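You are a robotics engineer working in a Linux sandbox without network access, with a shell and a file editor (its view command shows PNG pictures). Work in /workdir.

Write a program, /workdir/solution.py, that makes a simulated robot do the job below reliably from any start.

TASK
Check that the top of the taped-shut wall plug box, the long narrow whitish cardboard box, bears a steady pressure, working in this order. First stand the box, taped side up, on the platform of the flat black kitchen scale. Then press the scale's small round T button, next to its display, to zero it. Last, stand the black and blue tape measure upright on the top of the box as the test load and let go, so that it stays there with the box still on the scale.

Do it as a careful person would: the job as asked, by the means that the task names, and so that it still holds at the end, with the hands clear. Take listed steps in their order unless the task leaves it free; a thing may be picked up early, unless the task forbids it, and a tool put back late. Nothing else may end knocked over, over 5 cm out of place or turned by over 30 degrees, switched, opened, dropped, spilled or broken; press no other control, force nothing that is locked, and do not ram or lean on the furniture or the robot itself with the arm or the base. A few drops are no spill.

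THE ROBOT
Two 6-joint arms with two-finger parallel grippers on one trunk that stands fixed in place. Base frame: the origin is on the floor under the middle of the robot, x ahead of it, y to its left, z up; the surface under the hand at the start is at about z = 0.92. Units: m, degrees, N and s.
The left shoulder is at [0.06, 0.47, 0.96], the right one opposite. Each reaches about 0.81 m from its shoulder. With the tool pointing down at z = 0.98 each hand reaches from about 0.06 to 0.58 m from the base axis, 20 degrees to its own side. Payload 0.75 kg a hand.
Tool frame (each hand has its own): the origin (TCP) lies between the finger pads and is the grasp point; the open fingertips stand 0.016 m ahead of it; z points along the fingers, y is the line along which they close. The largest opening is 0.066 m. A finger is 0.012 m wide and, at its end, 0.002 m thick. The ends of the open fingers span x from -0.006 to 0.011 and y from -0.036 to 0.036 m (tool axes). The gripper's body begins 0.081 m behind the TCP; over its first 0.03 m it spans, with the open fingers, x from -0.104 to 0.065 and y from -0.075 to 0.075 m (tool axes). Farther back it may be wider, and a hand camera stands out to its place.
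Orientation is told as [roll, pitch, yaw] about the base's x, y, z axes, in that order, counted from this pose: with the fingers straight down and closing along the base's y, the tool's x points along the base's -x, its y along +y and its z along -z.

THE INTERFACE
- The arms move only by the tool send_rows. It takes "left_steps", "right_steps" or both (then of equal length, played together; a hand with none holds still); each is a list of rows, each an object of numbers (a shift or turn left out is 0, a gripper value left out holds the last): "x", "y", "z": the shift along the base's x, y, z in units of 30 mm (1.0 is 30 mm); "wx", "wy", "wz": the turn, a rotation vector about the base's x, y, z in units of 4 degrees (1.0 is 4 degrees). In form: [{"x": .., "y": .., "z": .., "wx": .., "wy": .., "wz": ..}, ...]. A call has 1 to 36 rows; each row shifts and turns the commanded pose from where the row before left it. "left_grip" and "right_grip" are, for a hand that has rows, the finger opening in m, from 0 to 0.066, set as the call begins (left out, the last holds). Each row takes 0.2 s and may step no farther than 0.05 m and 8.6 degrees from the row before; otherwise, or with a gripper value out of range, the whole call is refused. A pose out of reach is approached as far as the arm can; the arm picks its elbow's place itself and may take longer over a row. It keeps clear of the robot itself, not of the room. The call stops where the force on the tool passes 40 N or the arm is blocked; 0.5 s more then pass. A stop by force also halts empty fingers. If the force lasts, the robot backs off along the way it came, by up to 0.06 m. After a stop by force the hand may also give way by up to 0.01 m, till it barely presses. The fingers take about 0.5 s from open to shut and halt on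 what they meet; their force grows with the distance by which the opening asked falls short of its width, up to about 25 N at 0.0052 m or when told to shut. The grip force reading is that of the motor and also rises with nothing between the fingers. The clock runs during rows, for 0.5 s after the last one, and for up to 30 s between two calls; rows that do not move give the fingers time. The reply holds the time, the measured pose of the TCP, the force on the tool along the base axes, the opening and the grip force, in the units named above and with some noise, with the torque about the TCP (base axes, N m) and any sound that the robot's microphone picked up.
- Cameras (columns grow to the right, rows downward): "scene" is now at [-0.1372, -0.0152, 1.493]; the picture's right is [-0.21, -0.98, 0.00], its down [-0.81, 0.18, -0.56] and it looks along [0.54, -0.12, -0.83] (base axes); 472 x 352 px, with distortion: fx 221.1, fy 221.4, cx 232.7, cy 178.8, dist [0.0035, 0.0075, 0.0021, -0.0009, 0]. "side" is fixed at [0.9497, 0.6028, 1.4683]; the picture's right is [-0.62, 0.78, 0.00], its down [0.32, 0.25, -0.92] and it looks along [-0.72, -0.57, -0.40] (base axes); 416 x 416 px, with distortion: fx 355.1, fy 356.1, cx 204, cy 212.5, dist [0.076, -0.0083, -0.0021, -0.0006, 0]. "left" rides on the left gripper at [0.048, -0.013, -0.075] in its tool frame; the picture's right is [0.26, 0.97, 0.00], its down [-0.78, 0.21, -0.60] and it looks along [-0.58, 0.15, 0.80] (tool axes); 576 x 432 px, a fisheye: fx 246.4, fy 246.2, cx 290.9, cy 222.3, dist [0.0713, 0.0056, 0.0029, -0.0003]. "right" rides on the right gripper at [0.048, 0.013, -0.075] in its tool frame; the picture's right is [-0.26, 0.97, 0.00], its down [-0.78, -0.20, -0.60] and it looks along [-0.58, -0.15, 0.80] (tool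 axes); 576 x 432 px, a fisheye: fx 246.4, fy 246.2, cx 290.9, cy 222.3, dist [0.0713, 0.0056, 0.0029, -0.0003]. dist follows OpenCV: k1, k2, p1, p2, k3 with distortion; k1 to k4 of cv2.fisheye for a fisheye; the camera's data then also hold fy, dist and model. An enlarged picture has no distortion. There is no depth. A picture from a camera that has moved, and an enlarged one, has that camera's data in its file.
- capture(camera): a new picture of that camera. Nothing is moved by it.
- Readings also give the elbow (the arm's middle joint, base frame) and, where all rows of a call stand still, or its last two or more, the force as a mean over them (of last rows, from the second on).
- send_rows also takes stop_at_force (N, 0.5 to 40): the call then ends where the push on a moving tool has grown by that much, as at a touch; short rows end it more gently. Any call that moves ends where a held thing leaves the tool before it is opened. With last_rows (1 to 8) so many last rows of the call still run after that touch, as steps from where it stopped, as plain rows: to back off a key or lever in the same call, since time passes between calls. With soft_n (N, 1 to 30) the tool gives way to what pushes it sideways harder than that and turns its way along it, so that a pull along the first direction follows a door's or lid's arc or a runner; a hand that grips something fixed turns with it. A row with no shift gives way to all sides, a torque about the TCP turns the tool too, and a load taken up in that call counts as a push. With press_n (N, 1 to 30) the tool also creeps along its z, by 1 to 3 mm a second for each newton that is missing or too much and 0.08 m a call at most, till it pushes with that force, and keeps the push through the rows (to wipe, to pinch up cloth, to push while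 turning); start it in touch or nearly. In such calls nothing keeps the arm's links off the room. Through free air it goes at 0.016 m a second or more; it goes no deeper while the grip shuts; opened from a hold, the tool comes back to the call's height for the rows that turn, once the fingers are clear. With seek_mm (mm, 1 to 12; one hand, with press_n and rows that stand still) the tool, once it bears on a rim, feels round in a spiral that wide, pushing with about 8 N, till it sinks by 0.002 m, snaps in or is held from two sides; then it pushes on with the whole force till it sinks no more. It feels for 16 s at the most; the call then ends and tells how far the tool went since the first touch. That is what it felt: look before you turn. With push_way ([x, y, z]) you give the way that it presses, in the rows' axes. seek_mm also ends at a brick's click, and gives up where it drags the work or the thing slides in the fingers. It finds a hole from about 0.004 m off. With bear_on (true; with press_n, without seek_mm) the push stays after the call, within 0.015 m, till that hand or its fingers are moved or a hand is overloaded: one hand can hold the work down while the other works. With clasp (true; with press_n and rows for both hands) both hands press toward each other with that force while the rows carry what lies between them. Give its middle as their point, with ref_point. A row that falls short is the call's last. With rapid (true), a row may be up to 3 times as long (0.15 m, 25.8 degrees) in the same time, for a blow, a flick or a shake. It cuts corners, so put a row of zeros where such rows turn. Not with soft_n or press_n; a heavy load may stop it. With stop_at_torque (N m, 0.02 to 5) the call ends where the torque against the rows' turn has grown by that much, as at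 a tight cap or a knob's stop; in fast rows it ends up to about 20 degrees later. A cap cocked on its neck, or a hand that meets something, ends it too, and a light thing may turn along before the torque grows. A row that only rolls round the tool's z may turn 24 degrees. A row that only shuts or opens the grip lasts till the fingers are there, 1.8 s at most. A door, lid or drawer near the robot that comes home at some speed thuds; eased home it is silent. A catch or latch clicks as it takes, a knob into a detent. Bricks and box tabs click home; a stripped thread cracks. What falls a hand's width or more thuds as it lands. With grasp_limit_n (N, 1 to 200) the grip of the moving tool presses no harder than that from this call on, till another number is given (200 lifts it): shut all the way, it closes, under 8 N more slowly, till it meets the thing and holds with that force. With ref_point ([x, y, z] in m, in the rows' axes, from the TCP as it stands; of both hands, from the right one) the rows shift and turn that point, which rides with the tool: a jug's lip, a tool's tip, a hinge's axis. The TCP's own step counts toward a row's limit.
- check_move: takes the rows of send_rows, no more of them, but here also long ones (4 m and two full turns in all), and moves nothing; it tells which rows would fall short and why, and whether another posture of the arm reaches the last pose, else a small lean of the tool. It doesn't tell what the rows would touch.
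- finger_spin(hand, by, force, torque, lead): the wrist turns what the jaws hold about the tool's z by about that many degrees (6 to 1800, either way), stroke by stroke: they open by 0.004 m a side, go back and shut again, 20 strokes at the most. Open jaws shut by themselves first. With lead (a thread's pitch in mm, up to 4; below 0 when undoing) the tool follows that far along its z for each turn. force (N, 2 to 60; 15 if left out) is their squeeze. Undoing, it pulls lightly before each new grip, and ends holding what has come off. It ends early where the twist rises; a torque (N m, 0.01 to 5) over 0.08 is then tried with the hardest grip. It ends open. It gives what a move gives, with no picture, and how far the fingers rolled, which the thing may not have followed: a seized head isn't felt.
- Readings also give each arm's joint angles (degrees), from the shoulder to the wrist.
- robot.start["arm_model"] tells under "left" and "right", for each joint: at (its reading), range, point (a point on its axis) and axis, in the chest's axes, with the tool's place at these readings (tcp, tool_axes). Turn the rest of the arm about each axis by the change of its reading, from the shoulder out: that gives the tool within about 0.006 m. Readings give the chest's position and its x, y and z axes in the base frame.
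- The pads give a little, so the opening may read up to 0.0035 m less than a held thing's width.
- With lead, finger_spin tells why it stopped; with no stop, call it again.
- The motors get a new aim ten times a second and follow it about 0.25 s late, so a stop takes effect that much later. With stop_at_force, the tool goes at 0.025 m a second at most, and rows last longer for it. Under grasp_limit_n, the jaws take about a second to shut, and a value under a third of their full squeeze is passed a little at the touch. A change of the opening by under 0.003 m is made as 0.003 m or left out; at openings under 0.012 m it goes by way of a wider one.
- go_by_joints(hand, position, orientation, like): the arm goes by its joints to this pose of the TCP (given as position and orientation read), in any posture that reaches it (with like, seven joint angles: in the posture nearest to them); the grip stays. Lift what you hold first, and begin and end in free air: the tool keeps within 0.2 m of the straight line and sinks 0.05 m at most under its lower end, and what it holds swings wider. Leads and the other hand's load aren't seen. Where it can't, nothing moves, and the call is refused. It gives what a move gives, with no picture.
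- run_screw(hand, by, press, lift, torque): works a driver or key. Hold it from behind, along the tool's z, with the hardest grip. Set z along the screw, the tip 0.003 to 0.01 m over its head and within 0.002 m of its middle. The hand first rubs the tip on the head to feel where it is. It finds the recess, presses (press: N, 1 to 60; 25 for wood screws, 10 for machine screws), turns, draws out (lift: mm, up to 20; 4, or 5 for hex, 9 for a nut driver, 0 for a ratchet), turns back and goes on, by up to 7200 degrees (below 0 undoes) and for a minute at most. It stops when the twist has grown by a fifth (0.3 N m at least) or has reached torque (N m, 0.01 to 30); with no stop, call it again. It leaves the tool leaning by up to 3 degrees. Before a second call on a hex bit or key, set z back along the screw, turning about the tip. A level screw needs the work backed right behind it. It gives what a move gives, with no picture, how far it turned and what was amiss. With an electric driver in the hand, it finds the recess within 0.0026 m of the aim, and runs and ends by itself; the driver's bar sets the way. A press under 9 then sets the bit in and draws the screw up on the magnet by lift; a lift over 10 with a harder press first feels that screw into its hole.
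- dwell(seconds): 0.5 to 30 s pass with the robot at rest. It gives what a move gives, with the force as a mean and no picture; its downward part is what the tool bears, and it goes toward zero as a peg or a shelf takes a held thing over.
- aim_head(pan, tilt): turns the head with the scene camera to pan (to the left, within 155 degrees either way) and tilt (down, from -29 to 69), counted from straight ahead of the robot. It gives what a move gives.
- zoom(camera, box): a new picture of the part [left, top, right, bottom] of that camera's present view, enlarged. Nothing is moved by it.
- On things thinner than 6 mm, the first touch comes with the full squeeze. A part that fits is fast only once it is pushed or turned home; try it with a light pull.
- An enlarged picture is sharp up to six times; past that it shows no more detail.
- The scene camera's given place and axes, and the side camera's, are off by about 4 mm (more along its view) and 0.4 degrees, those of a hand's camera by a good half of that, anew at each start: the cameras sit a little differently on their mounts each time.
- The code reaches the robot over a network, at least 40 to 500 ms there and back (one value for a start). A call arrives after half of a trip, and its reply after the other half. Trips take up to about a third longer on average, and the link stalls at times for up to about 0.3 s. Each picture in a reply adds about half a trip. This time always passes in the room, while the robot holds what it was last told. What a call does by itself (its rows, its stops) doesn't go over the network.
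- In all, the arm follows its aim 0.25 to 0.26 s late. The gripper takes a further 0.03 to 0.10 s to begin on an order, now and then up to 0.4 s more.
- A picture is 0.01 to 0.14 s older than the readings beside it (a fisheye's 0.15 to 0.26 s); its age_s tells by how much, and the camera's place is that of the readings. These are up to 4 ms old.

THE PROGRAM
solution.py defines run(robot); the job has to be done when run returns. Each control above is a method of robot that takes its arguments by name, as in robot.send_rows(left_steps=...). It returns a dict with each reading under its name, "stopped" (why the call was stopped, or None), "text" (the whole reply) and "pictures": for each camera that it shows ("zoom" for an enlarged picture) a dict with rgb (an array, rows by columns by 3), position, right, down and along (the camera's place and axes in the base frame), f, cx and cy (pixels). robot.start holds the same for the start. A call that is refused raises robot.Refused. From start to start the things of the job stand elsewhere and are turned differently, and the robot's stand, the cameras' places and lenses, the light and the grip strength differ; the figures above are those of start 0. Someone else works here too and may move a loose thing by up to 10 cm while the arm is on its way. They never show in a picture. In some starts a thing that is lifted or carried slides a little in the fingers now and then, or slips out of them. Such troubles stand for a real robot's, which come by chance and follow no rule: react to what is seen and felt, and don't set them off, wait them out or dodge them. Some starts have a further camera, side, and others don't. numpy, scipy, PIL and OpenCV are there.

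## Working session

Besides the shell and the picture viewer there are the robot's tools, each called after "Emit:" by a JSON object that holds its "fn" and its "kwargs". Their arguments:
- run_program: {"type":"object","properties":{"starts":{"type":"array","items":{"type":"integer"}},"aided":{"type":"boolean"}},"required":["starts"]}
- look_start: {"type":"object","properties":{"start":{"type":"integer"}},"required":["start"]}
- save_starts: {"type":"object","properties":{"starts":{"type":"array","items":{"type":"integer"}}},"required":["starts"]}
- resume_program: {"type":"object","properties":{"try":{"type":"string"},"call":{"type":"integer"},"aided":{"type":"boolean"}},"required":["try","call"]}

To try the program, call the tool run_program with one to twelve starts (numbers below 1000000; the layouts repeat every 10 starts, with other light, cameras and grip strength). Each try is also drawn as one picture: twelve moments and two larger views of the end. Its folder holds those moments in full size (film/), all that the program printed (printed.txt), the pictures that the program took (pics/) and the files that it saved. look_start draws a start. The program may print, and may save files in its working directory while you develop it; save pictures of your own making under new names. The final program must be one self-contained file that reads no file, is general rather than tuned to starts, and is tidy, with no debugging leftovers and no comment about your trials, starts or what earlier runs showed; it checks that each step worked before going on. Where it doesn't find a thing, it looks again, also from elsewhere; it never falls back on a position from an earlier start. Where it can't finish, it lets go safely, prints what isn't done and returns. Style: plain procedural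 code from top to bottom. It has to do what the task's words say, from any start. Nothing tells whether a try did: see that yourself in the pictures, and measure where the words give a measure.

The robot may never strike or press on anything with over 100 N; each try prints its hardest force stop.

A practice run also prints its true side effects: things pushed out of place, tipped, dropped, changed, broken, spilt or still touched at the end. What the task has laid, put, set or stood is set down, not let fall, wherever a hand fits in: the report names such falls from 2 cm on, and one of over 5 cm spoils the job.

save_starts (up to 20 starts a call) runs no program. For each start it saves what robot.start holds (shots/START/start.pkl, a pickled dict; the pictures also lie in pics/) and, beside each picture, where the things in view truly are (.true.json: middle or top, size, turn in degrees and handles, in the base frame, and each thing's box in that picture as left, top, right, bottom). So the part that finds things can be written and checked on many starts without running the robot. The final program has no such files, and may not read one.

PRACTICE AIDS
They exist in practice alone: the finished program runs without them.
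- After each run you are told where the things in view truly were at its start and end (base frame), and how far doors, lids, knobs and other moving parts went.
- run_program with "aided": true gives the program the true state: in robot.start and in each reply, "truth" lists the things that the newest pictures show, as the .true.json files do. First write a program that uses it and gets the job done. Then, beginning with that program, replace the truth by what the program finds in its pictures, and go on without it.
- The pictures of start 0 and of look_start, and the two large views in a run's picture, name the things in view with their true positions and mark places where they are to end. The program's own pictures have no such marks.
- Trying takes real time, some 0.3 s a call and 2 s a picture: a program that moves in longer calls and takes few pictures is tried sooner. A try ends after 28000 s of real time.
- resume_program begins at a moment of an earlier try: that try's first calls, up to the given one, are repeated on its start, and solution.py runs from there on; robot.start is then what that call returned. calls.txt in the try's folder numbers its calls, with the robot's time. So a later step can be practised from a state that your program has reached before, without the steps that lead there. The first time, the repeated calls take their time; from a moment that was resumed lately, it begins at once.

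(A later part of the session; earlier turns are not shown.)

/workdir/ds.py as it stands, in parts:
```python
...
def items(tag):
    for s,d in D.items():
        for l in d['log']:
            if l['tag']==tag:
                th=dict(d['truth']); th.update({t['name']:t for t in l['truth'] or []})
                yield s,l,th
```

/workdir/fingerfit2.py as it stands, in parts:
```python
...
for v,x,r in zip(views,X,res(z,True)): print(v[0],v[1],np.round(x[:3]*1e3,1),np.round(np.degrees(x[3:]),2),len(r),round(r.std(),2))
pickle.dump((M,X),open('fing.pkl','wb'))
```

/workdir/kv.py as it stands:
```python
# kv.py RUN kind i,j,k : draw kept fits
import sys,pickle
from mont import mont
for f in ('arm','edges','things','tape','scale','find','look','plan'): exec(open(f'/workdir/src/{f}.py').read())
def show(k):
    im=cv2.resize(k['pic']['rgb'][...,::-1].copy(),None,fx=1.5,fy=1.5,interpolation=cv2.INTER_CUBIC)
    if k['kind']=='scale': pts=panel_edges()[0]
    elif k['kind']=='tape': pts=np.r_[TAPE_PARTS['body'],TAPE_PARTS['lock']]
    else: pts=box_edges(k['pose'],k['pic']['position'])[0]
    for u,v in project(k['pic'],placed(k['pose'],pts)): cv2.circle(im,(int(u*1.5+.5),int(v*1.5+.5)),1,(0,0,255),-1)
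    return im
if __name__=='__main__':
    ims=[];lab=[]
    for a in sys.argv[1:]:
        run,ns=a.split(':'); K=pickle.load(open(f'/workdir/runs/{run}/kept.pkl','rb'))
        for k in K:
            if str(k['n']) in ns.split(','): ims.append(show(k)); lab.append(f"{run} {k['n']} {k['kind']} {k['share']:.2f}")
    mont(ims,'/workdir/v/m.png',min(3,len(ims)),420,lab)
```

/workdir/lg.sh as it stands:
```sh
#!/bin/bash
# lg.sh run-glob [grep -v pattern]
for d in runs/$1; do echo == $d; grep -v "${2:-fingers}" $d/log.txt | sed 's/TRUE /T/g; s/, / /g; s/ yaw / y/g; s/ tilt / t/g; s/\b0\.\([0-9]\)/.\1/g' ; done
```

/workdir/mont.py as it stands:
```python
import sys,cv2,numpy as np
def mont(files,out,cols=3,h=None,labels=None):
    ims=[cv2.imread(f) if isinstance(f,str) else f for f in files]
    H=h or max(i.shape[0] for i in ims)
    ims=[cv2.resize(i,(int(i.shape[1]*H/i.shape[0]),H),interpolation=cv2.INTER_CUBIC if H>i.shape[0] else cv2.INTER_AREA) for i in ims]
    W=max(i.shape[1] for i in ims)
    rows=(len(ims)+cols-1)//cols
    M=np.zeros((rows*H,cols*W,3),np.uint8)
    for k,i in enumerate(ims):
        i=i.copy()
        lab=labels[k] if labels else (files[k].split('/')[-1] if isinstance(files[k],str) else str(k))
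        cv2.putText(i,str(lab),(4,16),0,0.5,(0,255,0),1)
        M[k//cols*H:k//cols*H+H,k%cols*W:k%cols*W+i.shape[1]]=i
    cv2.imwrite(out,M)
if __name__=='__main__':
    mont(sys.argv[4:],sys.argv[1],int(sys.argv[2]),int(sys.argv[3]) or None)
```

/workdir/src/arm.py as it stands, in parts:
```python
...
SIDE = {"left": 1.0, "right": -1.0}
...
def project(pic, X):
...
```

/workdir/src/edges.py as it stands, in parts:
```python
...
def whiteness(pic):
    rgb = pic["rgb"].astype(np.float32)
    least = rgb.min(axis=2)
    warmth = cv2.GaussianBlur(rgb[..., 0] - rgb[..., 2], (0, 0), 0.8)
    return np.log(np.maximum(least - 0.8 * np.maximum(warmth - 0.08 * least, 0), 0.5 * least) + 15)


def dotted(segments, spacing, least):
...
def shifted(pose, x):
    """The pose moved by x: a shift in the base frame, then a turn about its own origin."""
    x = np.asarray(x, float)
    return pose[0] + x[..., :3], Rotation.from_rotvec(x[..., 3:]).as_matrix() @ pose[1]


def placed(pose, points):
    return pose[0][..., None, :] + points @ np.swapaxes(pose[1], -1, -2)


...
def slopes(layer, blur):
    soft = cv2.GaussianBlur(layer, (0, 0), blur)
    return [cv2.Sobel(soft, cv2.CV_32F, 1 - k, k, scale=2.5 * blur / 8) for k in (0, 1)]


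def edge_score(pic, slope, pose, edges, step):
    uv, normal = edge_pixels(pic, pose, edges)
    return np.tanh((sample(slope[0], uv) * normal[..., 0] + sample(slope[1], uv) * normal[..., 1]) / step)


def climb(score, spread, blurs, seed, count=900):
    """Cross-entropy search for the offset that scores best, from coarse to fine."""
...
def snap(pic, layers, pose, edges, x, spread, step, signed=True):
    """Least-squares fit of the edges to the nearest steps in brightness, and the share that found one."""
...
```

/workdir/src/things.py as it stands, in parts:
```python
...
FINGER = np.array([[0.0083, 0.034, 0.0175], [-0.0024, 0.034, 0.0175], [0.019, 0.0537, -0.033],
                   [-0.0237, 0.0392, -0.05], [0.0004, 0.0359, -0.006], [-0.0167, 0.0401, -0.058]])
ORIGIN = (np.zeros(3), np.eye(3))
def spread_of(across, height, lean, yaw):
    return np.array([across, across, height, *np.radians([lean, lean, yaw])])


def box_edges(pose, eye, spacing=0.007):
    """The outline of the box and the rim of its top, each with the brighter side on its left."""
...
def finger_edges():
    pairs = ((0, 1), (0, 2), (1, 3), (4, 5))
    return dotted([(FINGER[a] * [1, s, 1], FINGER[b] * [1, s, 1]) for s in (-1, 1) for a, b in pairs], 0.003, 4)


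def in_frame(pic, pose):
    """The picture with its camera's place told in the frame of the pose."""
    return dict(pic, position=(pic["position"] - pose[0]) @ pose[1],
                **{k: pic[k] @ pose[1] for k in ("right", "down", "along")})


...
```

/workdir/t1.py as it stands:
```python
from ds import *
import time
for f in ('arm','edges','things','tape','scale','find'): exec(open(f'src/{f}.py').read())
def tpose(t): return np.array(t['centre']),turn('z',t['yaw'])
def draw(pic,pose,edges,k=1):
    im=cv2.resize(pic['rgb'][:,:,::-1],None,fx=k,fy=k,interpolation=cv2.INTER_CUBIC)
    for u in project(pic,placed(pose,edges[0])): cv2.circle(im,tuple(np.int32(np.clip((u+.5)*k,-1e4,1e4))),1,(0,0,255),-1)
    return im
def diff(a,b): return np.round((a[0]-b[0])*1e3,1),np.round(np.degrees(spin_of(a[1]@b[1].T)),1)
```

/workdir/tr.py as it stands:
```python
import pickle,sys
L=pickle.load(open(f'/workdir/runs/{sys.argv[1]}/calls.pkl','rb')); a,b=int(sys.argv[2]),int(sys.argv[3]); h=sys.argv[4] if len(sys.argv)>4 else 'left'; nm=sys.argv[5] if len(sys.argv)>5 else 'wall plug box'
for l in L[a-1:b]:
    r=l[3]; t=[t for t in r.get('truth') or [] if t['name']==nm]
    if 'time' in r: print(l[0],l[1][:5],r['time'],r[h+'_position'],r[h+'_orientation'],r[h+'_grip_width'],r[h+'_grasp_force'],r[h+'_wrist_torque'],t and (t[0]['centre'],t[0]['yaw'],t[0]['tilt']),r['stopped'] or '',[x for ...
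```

```bash
cd /workdir && ./lg.sh 013_start21 'xxx' | awk -F'[[ ]' '$2>=15 && $2<=26 || $2>=128 && $2<=142' | cut -c1-150;  python3 tr.py 013_start21 17 25 | cut -c1-150; python3 - <<'EOF'
import pickle
L=pickle.load(open('/workdir/runs/013_start21/calls.pkl','rb'))
for l in L[18:25]:
    r=l[3]
    if 'left_ft_force' in r: print(l[0],r['left_ft_force'],r['left_joint angles'])
EOF
python3 tr.py 013_start34 47 60 | cut -c1-200; python3 kv.py 013_start32:29 013_start29:107,110 013_start21:17,20 013_start26:154
```

```text
[17 28.9] fingers left [.5 -.1 -1.5] .8492
[17 28.9] hand sees box <[.3847 .3149 .9647] [-.1 .8 161.6]> .9012 T[.379 .318 .965] y-15.0 t0 z [.92 1.01]
[17 28.9] off [-9.5 -4.9 -7.5]
[20 34.9] fingers left [.5 -.1 -1.5] .8651
[20 34.9] hand sees box <[.3854 .3159 .9644] [-.5 1.2 161.7]> .8571 T[.379 .318 .965] y-15.0 t0 z [.92 1.01]
[20 34.9] off [-.9 .2 -1.0]
[21 39.5] in [1.4 .2 -5.4] T[.381 .317 .965] y-15.0 t0 z [.92 1.01]
[22 40.6] in [2.4 -2.3 -15.9] T[.384 .314 .965] y-15.0 t2 z [.919 1.011]
[23 42.0] STOP stopped in row 2 (left hand): the force on the tool passed its limit at 40 N (the readings are from after the stop); the commanded pose
[23 42.0] in [3.1 -3.2 -16.1] T[.385 .313 .966] y-15.0 t2 z [.919 1.012]
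[26 49.8] left T[.384 .314 .965] y-15.0 t0 z [.92 1.01]
[129 207.4] hand sees box <[.4138 .2995 .9647] [-1.2 1.1 162.3]> .9762 T[.408 .302 .965] y-15.0 t0 z [.92 1.01]
[129 207.4] off [-6.9 3.2 -1.2]
[132 211.9] hand sees box <[.4143 .2998 .9643] [-1.3 1.1 162.2]> .9481 T[.408 .302 .965] y-15.0 t0 z [.92 1.01]
[132 211.9] off [-3.5 -1.2 -6.9]
[135 216.4] hand sees box <[.4134 .3003 .9642] [-1.1 1.3 162.2]> .961 T[.408 .302 .965] y-15.0 t0 z [.92 1.01]
[135 216.4] off [1.1 1.4 1.8]
[138 220.5] hand sees box <[.4136 .3002 .9645] [-1.0 1.2 162.3]> .9221 T[.408 .302 .965] y-15.0 t0 z [.92 1.01]
[138 220.5] off [.0 .3 2.6]
[139 223.2] in [.0 -1.1 -6.1] T[.408 .302 .965] y-15.0 t0 z [.92 1.01]
[140 224.4] in [1.9 -.8 -5.3] T[.414 .3 .964] y-15.0 t0 z [.919 1.009]
[141 225.7] in [-1.3 2.2 6.2] T[.415 .303 .965] y-16.0 t0 z [.92 1.01]
[142 226.7] in [-.6 .1 .8] T[.415 .303 .965] y-16.0 t0 z [.92 1.01]
18 send_ 33.6 [0.3422, 0.33, 1.0381] [-0.1, -41.1, -18.7] 0.0661 0.0 [0.0, 0.02, 0.02] ([0.379, 0.318, 0.965], -15.0, 0)  []
19 dwell 34.9 [0.3422, 0.3301, 1.0377] [0.0, -41.1, -18.7] 0.0661 0.1 [-0.24, -0.16, -0.04] ([0.379, 0.318, 0.965], -15.0, 0)  []
21 send_ 39.5 [0.3472, 0.3285, 1.0296] [0.5, -41.7, -18.3] 0.0658 0.1 [-0.18, 0.46, -0.07] ([0.381, 0.317, 0.965], -15.0, 0)  []
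22 send_ 40.6 [0.35, 0.3248, 1.0276] [-0.9, -43.8, -17.5] 0.0661 0.0 [-0.35, 0.56, -0.14] ([0.384, 0.314, 0.965], -15.0, 2)  []
23 send_ 42.0 [0.3503, 0.3237, 1.0278] [-1.7, -44.2, -16.9] 0.0658 0.1 [0.0, 0.19, -0.08] ([0.385, 0.313, 0.966], -15.0, 2) stopped in row 2 (left han
24 send_ 43.6 [0.3503, 0.3234, 1.0287] [-1.8, -44.3, -16.8] 0.0658 0.1 [-0.18, -0.12, -0.16] ([0.385, 0.313, 0.966], -15.0, 2)  []
25 send_ 46.8 [0.3144, 0.3356, 1.1002] [-1.1, -42.9, -17.2] 0.0661 0.1 [-0.18, -0.27, -0.06] ([0.384, 0.314, 0.965], -15.0, 0)  []
19 [-1.0, 2.4, 1.8] [31.8, -32.0, 0.0, 133.1, -13.5, 39.4, 20.4]
21 [-2.8, 2.6, 14.7] [32.3, -30.7, 0.0, 134.1, -16.3, 37.0, 23.6]
22 [-10.0, 4.8, 24.9] [32.3, -30.7, 0.0, 135.5, -17.1, 33.4, 25.2]
23 [-3.0, 1.6, 1.3] [32.3, -30.7, 0.0, 135.6, -16.7, 32.7, 25.2]
24 [-2.1, 0.9, 1.2] [32.3, -30.8, 0.0, 135.6, -16.7, 32.7, 25.2]
25 [4.1, 0.4, -7.7] [35.8, -39.4, 0.0, 126.2, -14.6, 52.5, 22.8]
47 send_ 76.2 [0.3661, 0.1966, 1.07] [-0.9, -36.1, -49.6] 0.0585 14.5 [-0.15, -0.16, -0.01] ([0.378, 0.174, 1.016], -51.0, 11)  []
48 send_ 77.1 [0.366, 0.199, 1.0741] [-0.5, -36.7, -49.9] 0.0585 14.7 [0.16, -0.02, -0.01] ([0.379, 0.176, 1.021], -51.0, 11)  []
50 send_ 79.8 [0.3573, 0.2093, 1.0567] [-0.6, -36.6, -49.9] 0.0585 14.1 [0.37, 0.29, -0.07] ([0.37, 0.187, 1.003], -51.0, 11)  []
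52 send_ 82.4 [0.3501, 0.2191, 1.0415] [-0.6, -36.6, -49.9] 0.0585 14.4 [0.36, 0.33, -0.1] ([0.364, 0.197, 0.988], -51.0, 11)  []
54 send_ 85.1 [0.3431, 0.2286, 1.0275] [-0.7, -37.2, -49.9] 0.0585 14.6 [0.14, 0.27, -0.19] ([0.359, 0.204, 0.975], -51.0, 6)  []
56 send_ 87.4 [0.3383, 0.2349, 1.015] [-0.8, -37.3, -49.8] 0.0585 14.3 [0.23, 0.33, -0.14] ([0.358, 0.207, 0.965], -51.0, 1)  []
58 send_ 90.7 [0.3376, 0.2359, 1.0448] [-0.7, -37.3, -49.8] 0.0301 0.0 [0.0, -0.19, 0.06] ([0.352, 0.214, 0.965], -49.0, 0) stopped in row 7 (left hand): the held thing left the tool; the commanded po
59 send_ 92.5 [0.3583, 0.1982, 1.0696] [-0.6, -36.3, -50.0] 0.0 18.1 [-0.25, -0.18, 0.03] ([0.352, 0.214, 0.965], -49.0, 0)  []
60 send_ 94.3 [0.3584, 0.1979, 1.0696] [-0.7, -36.2, -50.0] 0.0659 0.0 [-0.19, -0.21, 0.02] ([0.352, 0.214, 0.965], -49.0, 0)  []
```

View /workdir/v/m.png

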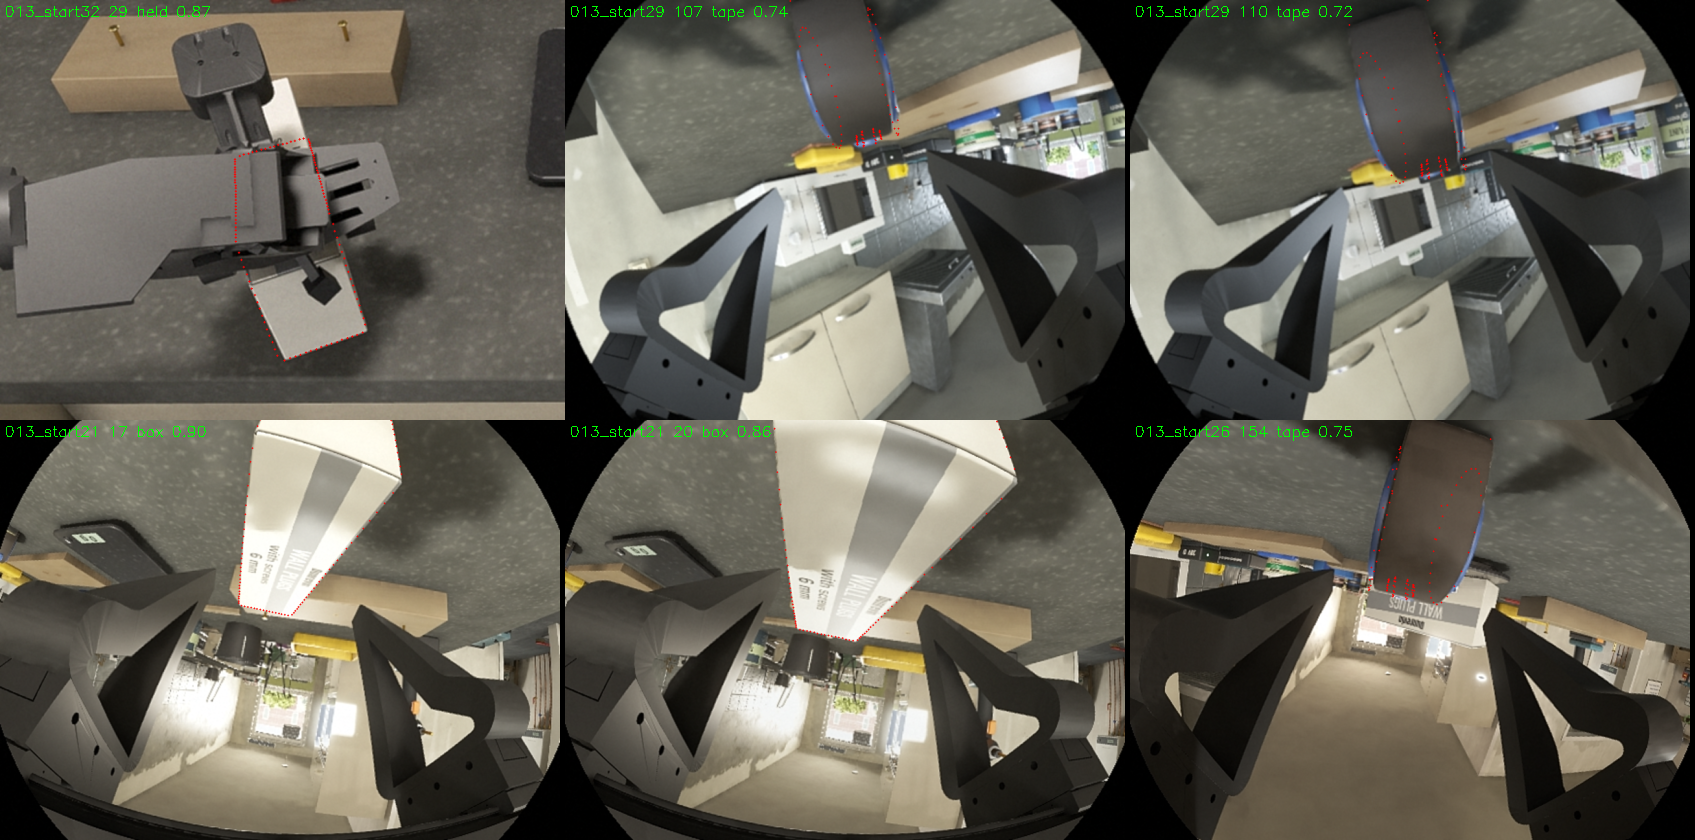

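```bash
cd /workdir && cat > kf.py <<'EOF'
import sys,pickle
from mont import mont
for f in ('arm','edges','things','tape','scale','find','look','plan'): exec(open(f'/workdir/src/{f}.py').read())
ims=[];lab=[]
for a in sys.argv[1:]:
    run,hand,ns=a.split(':'); K=pickle.load(open(f'/workdir/runs/{run}/kept.pkl','rb'))
    for k in K:
        if str(k['n']) in ns.split(','):
            S=3; g=(255*(k['pic']['rgb'][...,::-1]/255.)**0.6).astype(np.uint8)
            im=cv2.resize(g,None,fx=S,fy=S,interpolation=cv2.INTER_CUBIC)
            for u,v in project(k['pic'],placed(k['tool'][hand],finger_edges()[0])): cv2.circle(im,(int(u*S+1.5),int(v*S+1.5)),2,(0,255,0),-1)
            for u,v in project(k['pic'],placed(k['pose'],box_edges(k['pose'],k['pic']['position'])[0])): cv2.circle(im,(int(u*S+1.5),int(v*S+1.5)),2,(0,0,255),-1)
            ims.append(im[100*S:400*S,80*S:500*S]); lab.append(f"{run} {k['n']}")
mont(ims,'/workdir/v/m.png',2,600,lab)
EOF
python3 kf.py 013_start21:left:20 011_start1:left:20; grep -h 'fingers left' runs/013_*/log.txt | awk 'NR%3==0' | cut -c1-70 | head -20
```

```text
[20 30.5] fingers left [0.3, -1.8, -1.0] 0.6429
[20 34.9] fingers left [0.5, -0.1, -1.5] 0.8651
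[20 32.1] fingers left [-5.7, -1.1, 9.8] 0.9841
[20 29.4] fingers left [1.8, -1.6, 4.9] 0.9762
[20 31.1] fingers left [0.8, -0.2, -3.4] 0.9603
[20 30.2] fingers left [0.6, -0.6, 3.0] 0.9762
[20 42.9] fingers left [1.1, 1.5, 4.4] 0.9444
[20 36.6] fingers left [0.9, 0.1, -0.4] 0.9444
[31 51.1] fingers left [0.6, -0.4, 2.6] 0.9921
[20 33.0] fingers left [-0.3, -3.7, 1.2] 0.9365
[20 31.3] fingers left [-1.4, 1.8, 4.0] 0.9365
[20 35.1] fingers left [-2.6, -1.4, 0.4] 0.9841
```

View /workdir/v/m.png

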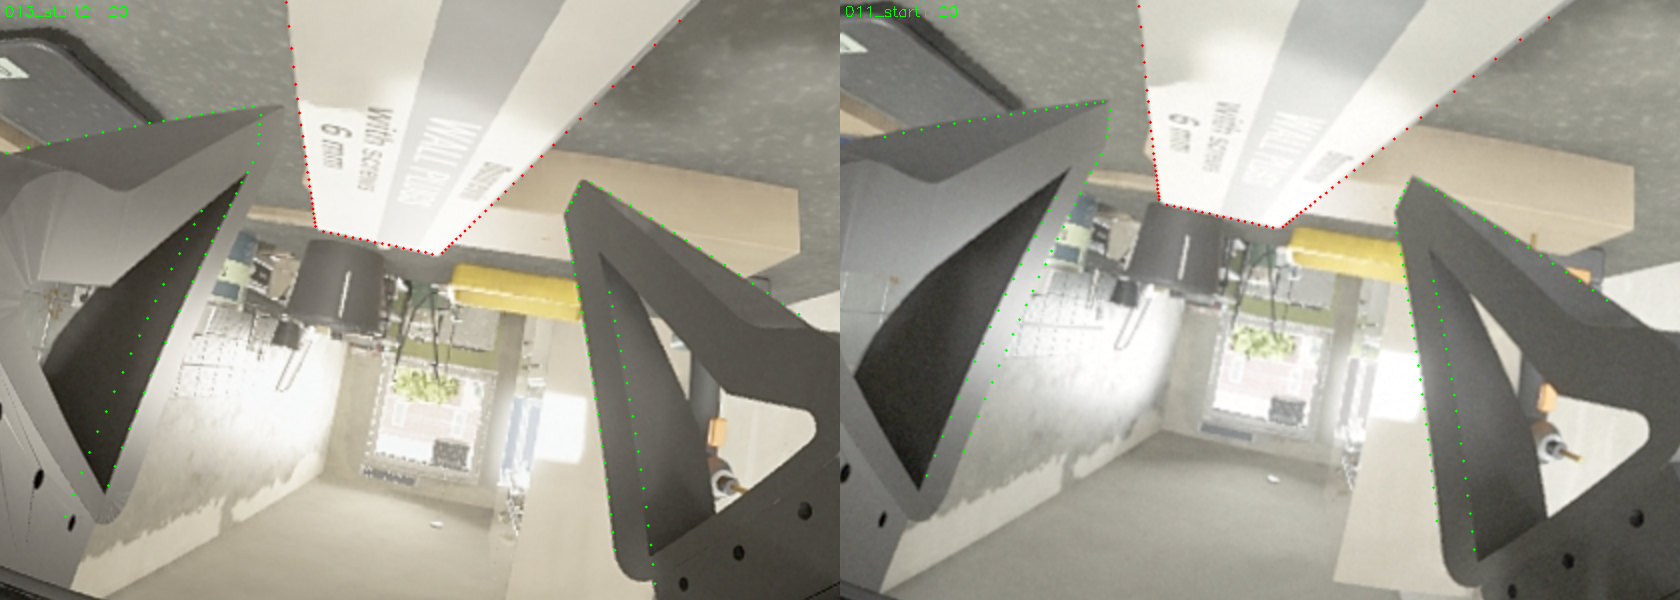

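```bash
cd /workdir && cat t6.py | head -14; cat > mkfing.py <<'EOF'
import glob,pickle,json
from PIL import Image
for f in ('arm','edges','things'): exec(open(f'/workdir/src/{f}.py').read())
def loadpic(p):
    d=json.load(open(p[:-4]+'.json')); d={k:(np.array(v) if isinstance(v,list) else v) for k,v in d.items()}
    d['rgb']=np.array(Image.open(p).convert('RGB')); return d
D={}
for d in sorted(glob.glob('runs/01[1-9]_*')):
    try: K=[k for k in pickle.load(open(d+'/kept.pkl','rb')) if k['kind']!='held']
    except Exception: continue
    for hand in SIDE:
        ks=[k for k in K if min(SIDE,key=lambda h:np.linalg.norm(k['tool'][h][0]-k['pic']['position']))==hand]
        ps=[p for p in sorted(glob.glob(f'{d}/pics/*_{hand}.png')) if '/000_' not in p]
        v=[in_frame(loadpic(p),k['tool'][hand]) for p,k in zip(ps,ks) if k['extra'] is None]
        if hand=='right' and ks and ks[0]['kind']=='scale':
            tp=[in_frame(loadpic(p),k['tool'][hand]) for p,k in zip(ps,ks) if k['kind']=='tape']
            v=v[:2]+tp[:1]
        if v: D[d[5:],hand]=v[:3]
pickle.dump(D,open('fing.pkl','wb')); print(len(D))
EOF
python3 mkfing.py; cat > t10.py <<'EOF'
import pickle,time,sys
for f in ('arm','edges','things'): exec(open(f'/workdir/src/{f}.py').read())
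D=pickle.load(open('fing.pkl','rb'))
for key in [('013_start21','left'),('013_start20','left'),('013_start23','left')]:
    pics=D[key]; layers=[whiteness(p) for p in pics]
    edges, spread = finger_edges(), spread_of(0.004, 0.006, 0.6, 0.6)
    slope = {blur: [slopes(layer, blur) for layer in layers] for blur in (3, 2, 1)}
    def score(x, blur):
        return np.mean([np.abs(edge_score(pics[0], s, shifted(ORIGIN, x), edges, 0.25)) for s in slope[blur]], axis=(0, 2))
    out=[]
    for seed in range(14):
        x,found,_=snap(pics[0], layers, ORIGIN, edges, climb(score, spread, (3, 3, 2, 2, 1, 1, 1) if seed%2 else (2,1,1,1,1,1,1), seed), spread, 0.06, False)
        out.append((round(float(score(x[None],1)[0]),3),round(found.mean(),2),np.round(x[:3]*1e3,1).tolist(),np.round(np.degrees(x[3:]),1).tolist(),seed%2))
    print(key); seen=[]
    for o in sorted(out,reverse=True):
        print('  ',*o)
EOF
python3 t10.py | awk '/start/{n=0} n++<7'
```

```text
from t1 import *
import json
from PIL import Image
def loadpic(f):
    j=json.load(open(f+'.json')); p={k:(np.array(v) if isinstance(v,list) else v) for k,v in j.items()}
    p['rgb']=np.array(Image.open(f+'.png').convert('RGB')); return p
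if __name__=='__main__':
    L={l[0]:l for l in pickle.load(open('runs/009_start1/calls.pkl','rb'))}
    ims=[];pose=(np.array([.3782,.3146,.9684]),Rotation.from_euler('xyz',[.4,1.0,162.6],degrees=True).as_matrix())
    for n,f in ((17,'020'),(20,'024'),(23,'027')):
        state['reply']=L[n-1][3]; tool=read_pose('left'); fing=L[n+1][5]['left']
        pic=loadpic(f'runs/009_start1/pics/{f}_left')
        pic=in_frame(in_frame(in_frame(pic,tool),fing),inverse(tool))
        p,s=fit_box(pic,pose,spread_of(.003,.003,1,1)); print(diff(p,pose),s, (pic['position']-pose[0])@pose[1]*1e3)
48
('013_start21', 'left')
   0.749 0.96 [-1.7, 3.3, 5.7] [-0.4, 0.0, 0.2] 0
   0.749 0.96 [-1.7, 3.3, 5.7] [-0.4, 0.0, 0.2] 0
   0.749 0.96 [-1.7, 3.3, 5.7] [-0.4, 0.0, 0.2] 0
   0.749 0.96 [-1.7, 3.3, 5.7] [-0.4, 0.0, 0.2] 0
   0.749 0.96 [-1.7, 3.3, 5.7] [-0.4, 0.0, 0.2] 0
   0.748 0.96 [-1.7, 3.3, 5.7] [-0.4, 0.0, 0.2] 0
('013_start20', 'left')
   0.687 0.84 [-2.2, 1.5, 7.1] [-0.2, 0.0, 0.3] 0
   0.687 0.84 [-2.2, 1.5, 7.1] [-0.2, 0.0, 0.3] 0
   0.686 0.84 [-2.2, 1.5, 7.1] [-0.2, 0.0, 0.3] 0
   0.686 0.84 [-2.2, 1.5, 7.1] [-0.2, 0.0, 0.3] 0
   0.651 0.68 [0.4, -1.8, -1.0] [0.0, 0.3, -0.6] 1
   0.651 0.64 [0.4, -1.8, -1.0] [-0.0, 0.2, -0.6] 1
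('013_start23', 'left')
   0.831 0.98 [-5.7, -1.1, 9.9] [0.0, -0.1, -0.0] 1
   0.831 0.98 [-5.7, -1.1, 9.9] [0.0, -0.1, -0.0] 0
   0.831 0.98 [-5.7, -1.1, 9.9] [0.0, -0.1, -0.1] 0
   0.831 0.98 [-5.7, -1.1, 9.8] [0.0, -0.1, -0.0] 1
   0.831 0.98 [-5.7, -1.1, 9.8] [0.0, -0.1, -0.0] 1
   0.831 0.98 [-5.7, -1.1, 9.8] [0.0, -0.1, -0.0] 1
```

```bash
cd /workdir && cat > t11.py <<'EOF'
import pickle
from mont import mont
for f in ('arm','edges','things'): exec(open(f'/workdir/src/{f}.py').read())
D=pickle.load(open('fing.pkl','rb')); ims=[]
for key,x in [(('013_start23','left'),[-5.7,-1.1,9.85,0,-.1,0]),(('013_start20','left'),[-2.2,1.5,7.1,-.2,0,.3])]:
    pic=D[key][2]; pose=shifted(ORIGIN,np.r_[np.array(x[:3])/1e3,np.radians(x[3:])]); S=3
    g=(255*(np.mean([p['rgb'] for p in D[key]],axis=0)[...,::-1]/255.)**0.55).astype(np.uint8)
    im=cv2.resize(g,None,fx=S,fy=S,interpolation=cv2.INTER_CUBIC)
    for u,v in project(pic,placed(pose,finger_edges()[0])): cv2.circle(im,(int(u*S+1.5),int(v*S+1.5)),2,(0,255,0),-1)
    ims.append(im[130*S:400*S,20*S:560*S])
cv2.imwrite('v/m.png',np.vstack(ims))
EOF
python3 t11.py
```

```text
(no output)
```

View /workdir/v/m.png

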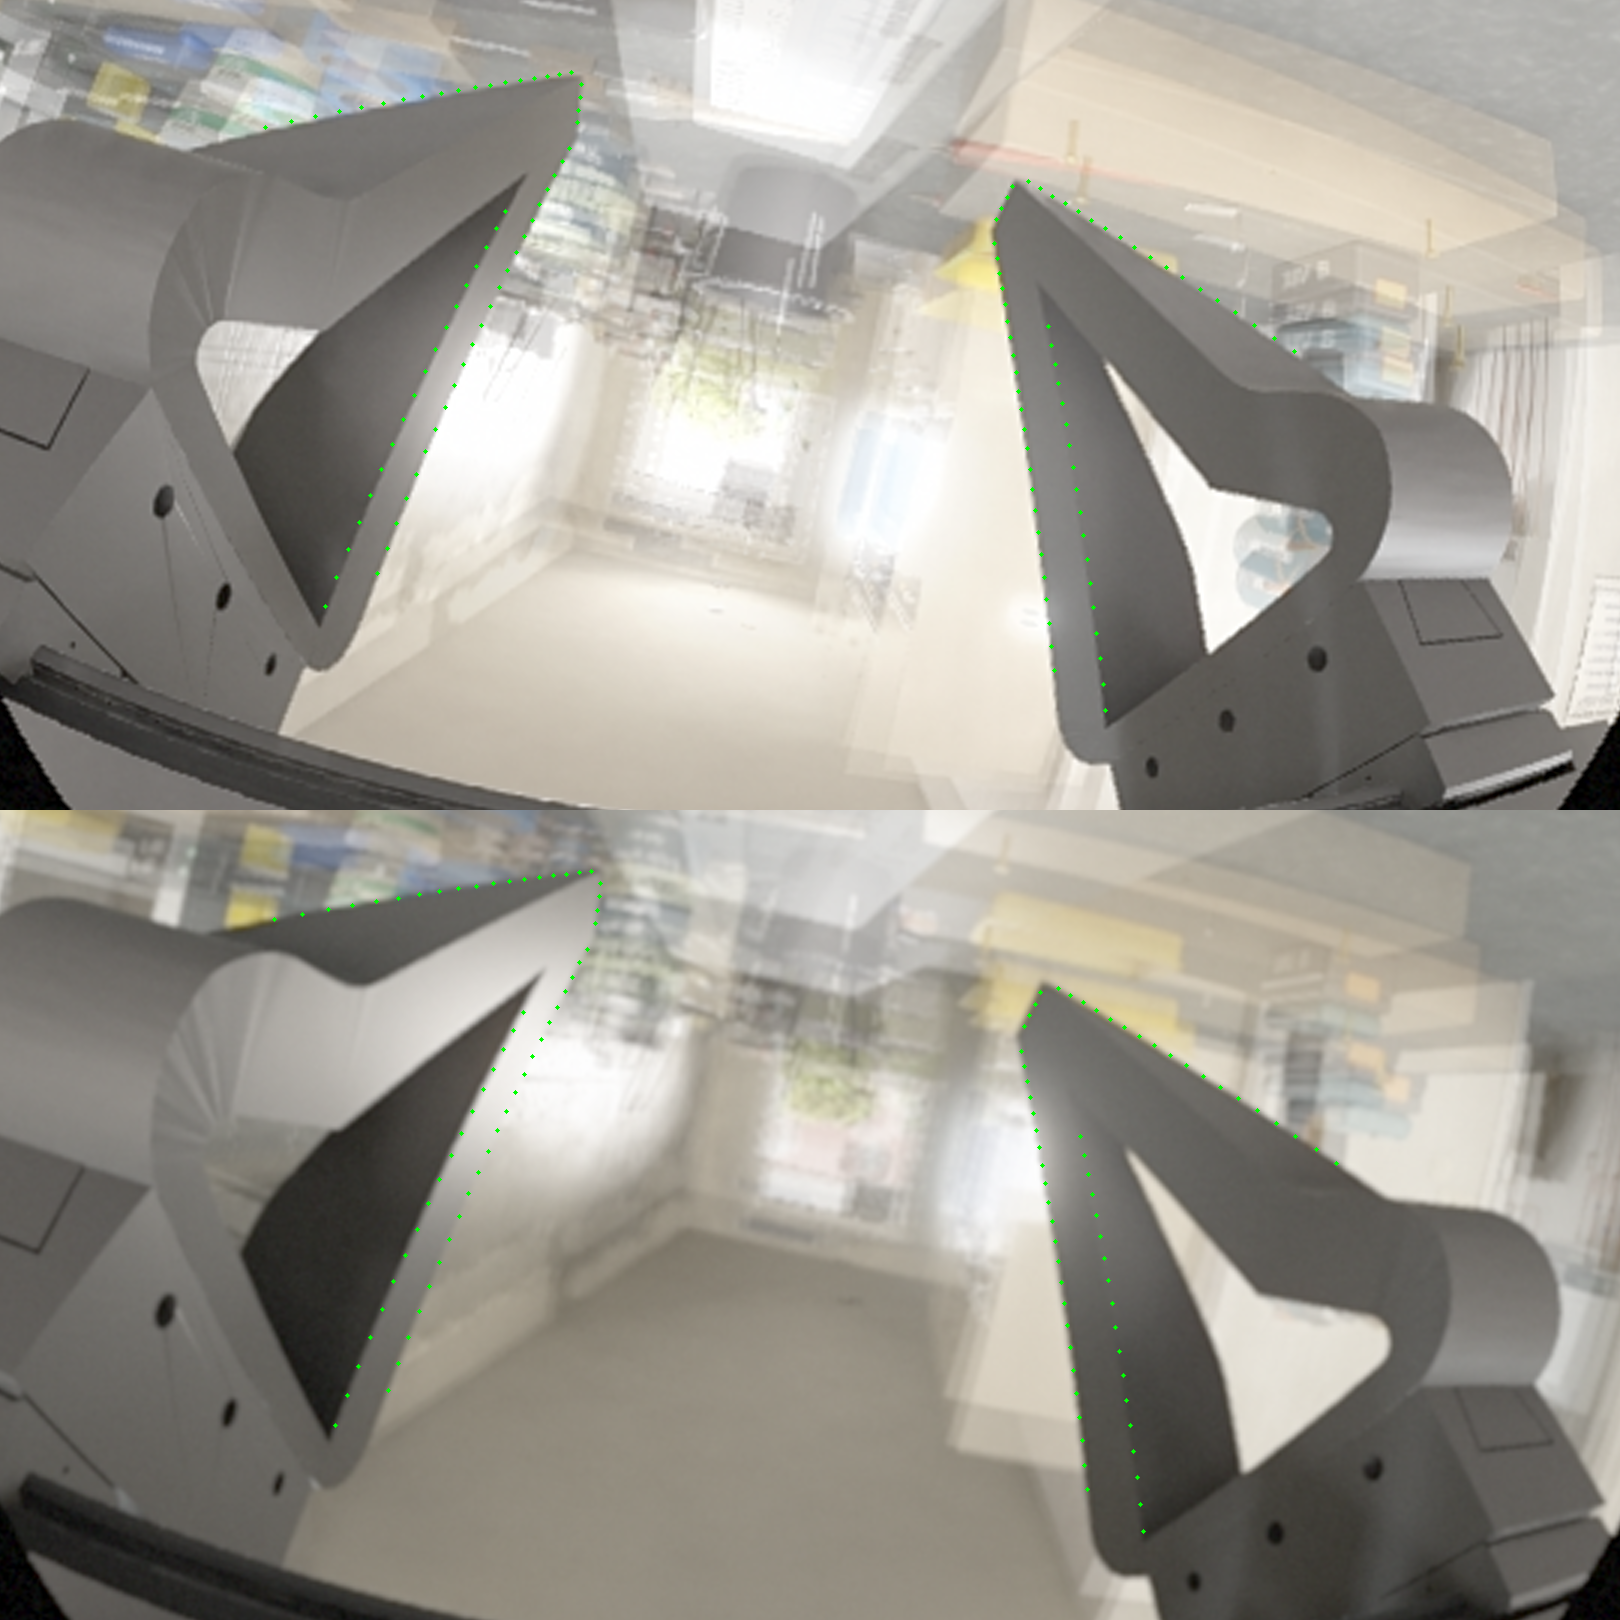

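```bash
cd /workdir && cat > t12.py <<'EOF'
import pickle
for f in ('arm','edges','things'): exec(open(f'/workdir/src/{f}.py').read())
D=pickle.load(open('fing.pkl','rb'))
pic=D['013_start23','left'][2]; x=[-5.7,-1.1,9.85,0,-.1,0]; pose=shifted(ORIGIN,np.r_[np.array(x[:3])/1e3,np.radians(x[3:])])
P=[((164,501),(1317,659)),((223,596),(1227,720)),((271,663),(1152,767)),((526,174),(1039,283)),((331,329),(1211,487)),((320,627),(1108,726)),((204,385),(1322,563))]
for a,b in P:
    uv=(np.array([a,b])-1)/3+[20,130]
    r=least_squares(lambda X:(project(pic,placed(pose,np.array([X*[1,-1,1],X])))-uv).ravel(),[0,0.04,-0.03])
    print(np.round(r.x,4),np.round(r.fun,1))
EOF
python3 t12.py
```

```text
[ 0.012   0.041  -0.0634] [ 0.1 -0.2  0.   0.3]
[ 0.0003  0.0408 -0.0634] [ 0.1 -0.4  0.   0.5]
[-0.0111  0.0404 -0.0635] [ 0.  -0.1  0.   0.2]
[ 0.0014  0.0356 -0.002 ] [ 0.1 -0.6 -0.1  0.6]
[ 0.0111  0.0383 -0.045 ] [ 0.1 -0.3 -0.   0.3]
[-0.0154  0.0394 -0.0575] [ 0.1 -0.4  0.   0.5]
[ 0.0174  0.0396 -0.0579] [ 0.2 -0.6 -0.   0.8]
```

```bash
cd /workdir && cat > t13.py <<'EOF'
import pickle,sys,time
from multiprocessing import Pool
for f in ('arm','edges','things'): exec(open(f'/workdir/src/{f}.py').read())
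cv2.setNumThreads(1)
D=pickle.load(open('fing.pkl','rb'))
old=finger_edges()
def new_edges(r=0.0013):
    F=np.r_[FINGER,[[0.0014,0.0356,-0.002],[0.0111,0.0383,-0.045],[-0.0154,0.0394,-0.0575],[0.0174,0.0396,-0.0579]]]
    seg=[(F[a]*[1,s,1],F[b]*[1,s,1]) for s in (-1,1) for a,b in ((0,1),(0,2),(1,3),(4,5),(6,7),(8,9))]
    p,w=dotted(seg,0.003,4)
    a=np.linspace(0,2*np.pi,8,endpoint=False); ring=np.c_[np.cos(a),0*a,np.sin(a)]; way=np.c_[-np.sin(a),0*a,np.cos(a)]
    for s in (-1,1):
        for x,y in ((0.012,0.041),(0.0003,0.0408),(-0.0111,0.0404)):
            p=np.r_[p,[x,s*y,-0.0634]+r*ring]; w=np.r_[w,way]
    return p,w
def job(a):
    key,n,which=a
    pics=D[key][:n]; layers=[whiteness(p) for p in pics]
    edges, spread = (old if which=='old' else new_edges()), spread_of(0.004, 0.006, 0.5, 0.5)
    slope = {blur: [slopes(layer, blur) for layer in layers] for blur in (3, 2, 1)}
    def score(x, blur):
        return np.mean([np.abs(edge_score(pics[0], s, shifted(ORIGIN, x), edges, 0.25)) for s in slope[blur]], axis=(0, 2))
    out=[]
    for seed in range(8):
        x,found,_=snap(pics[0], layers, ORIGIN, edges, climb(score, spread, (3, 3, 2, 2, 1, 1, 1) if seed%2 else (2,2,1,1,1,1,1), seed), spread, 0.06, False)
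        out.append((float(score(x[None],1)[0]),found.mean(),x,seed%2))
    out.sort(key=lambda o:-o[0]); b=out[0]
    same=[o for o in out if np.abs(o[2][:3]-b[2][:3]).max()<0.001]; oth=[o for o in out if np.abs(o[2][:3]-b[2][:3]).max()>=0.001]
    return key,b[0],b[1],b[2],sum(o[3] for o in same),sum(1-o[3] for o in same),b[0]-oth[0][0] if oth else 9
if __name__=='__main__':
    R={}
    with Pool(2) as P:
        for which,n in (('old',3),('new',3),('new',1)):
            t=time.time(); r=R[which,n]=P.map(job,[(k,n,which) for k in D])
            print(which,n,'min share',round(min(x[2] for x in r),2),'margins',np.round(sorted(x[6] for x in r)[:6],3),'hits coarse',sum(x[4] for x in r),'fine',sum(x[5] for x in r),'fewest',sorted(x[4]+x[5] for x in r)[:5],round(time.time()-t))
    A=np.array([x[3] for x in R['new',3]]); print('mean',np.round(A[:,:3].mean(0)*1e3,1),'sd',np.round(A[:,:3].std(0)*1e3,1),np.round(np.degrees(A[:,3:].std(0)),2))
    for k in (('old',3),('new',1)):
        B=np.array([x[3] for x in R[k]]); d=(B-A)[:,:3]*1e3; print(k,'mean diff',np.round(np.median(d,0),2),'max',np.round(np.abs(d).max(0),1),[(list(D)[i]) for i in np.flatnonzero(np.abs(d).max(1)>1.5)])
    pickle.dump({x[0]:x[3] for x in R['new',3]},open('fingfit.pkl','wb'))
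EOF
OMP_NUM_THREADS=1 OPENBLAS_NUM_THREADS=1 timeout 570 python3 t13.py
```

```text
old 3 min share 0.84 margins [0.029 0.03  0.037 9.    9.    9.   ] hits coarse 183 fine 188 fewest [1, 3, 7, 8, 8] 92
new 3 min share 0.73 margins [9 9 9 9 9 9] hits coarse 192 fine 192 fewest [8, 8, 8, 8, 8] 151
new 1 min share 0.68 margins [9 9 9 9 9 9] hits coarse 192 fine 192 fewest [8, 8, 8, 8, 8] 54
mean [-0.4 -0.4  1.7] sd [1.8 1.5 2.8] [0.28 0.13 0.19]
('old', 3) mean diff [ 0.    0.03 -0.16] max [0.2 0.2 0.7] []
('new', 1) mean diff [ 0.01 -0.    0.01] max [0.1 0.2 0.2] []
```

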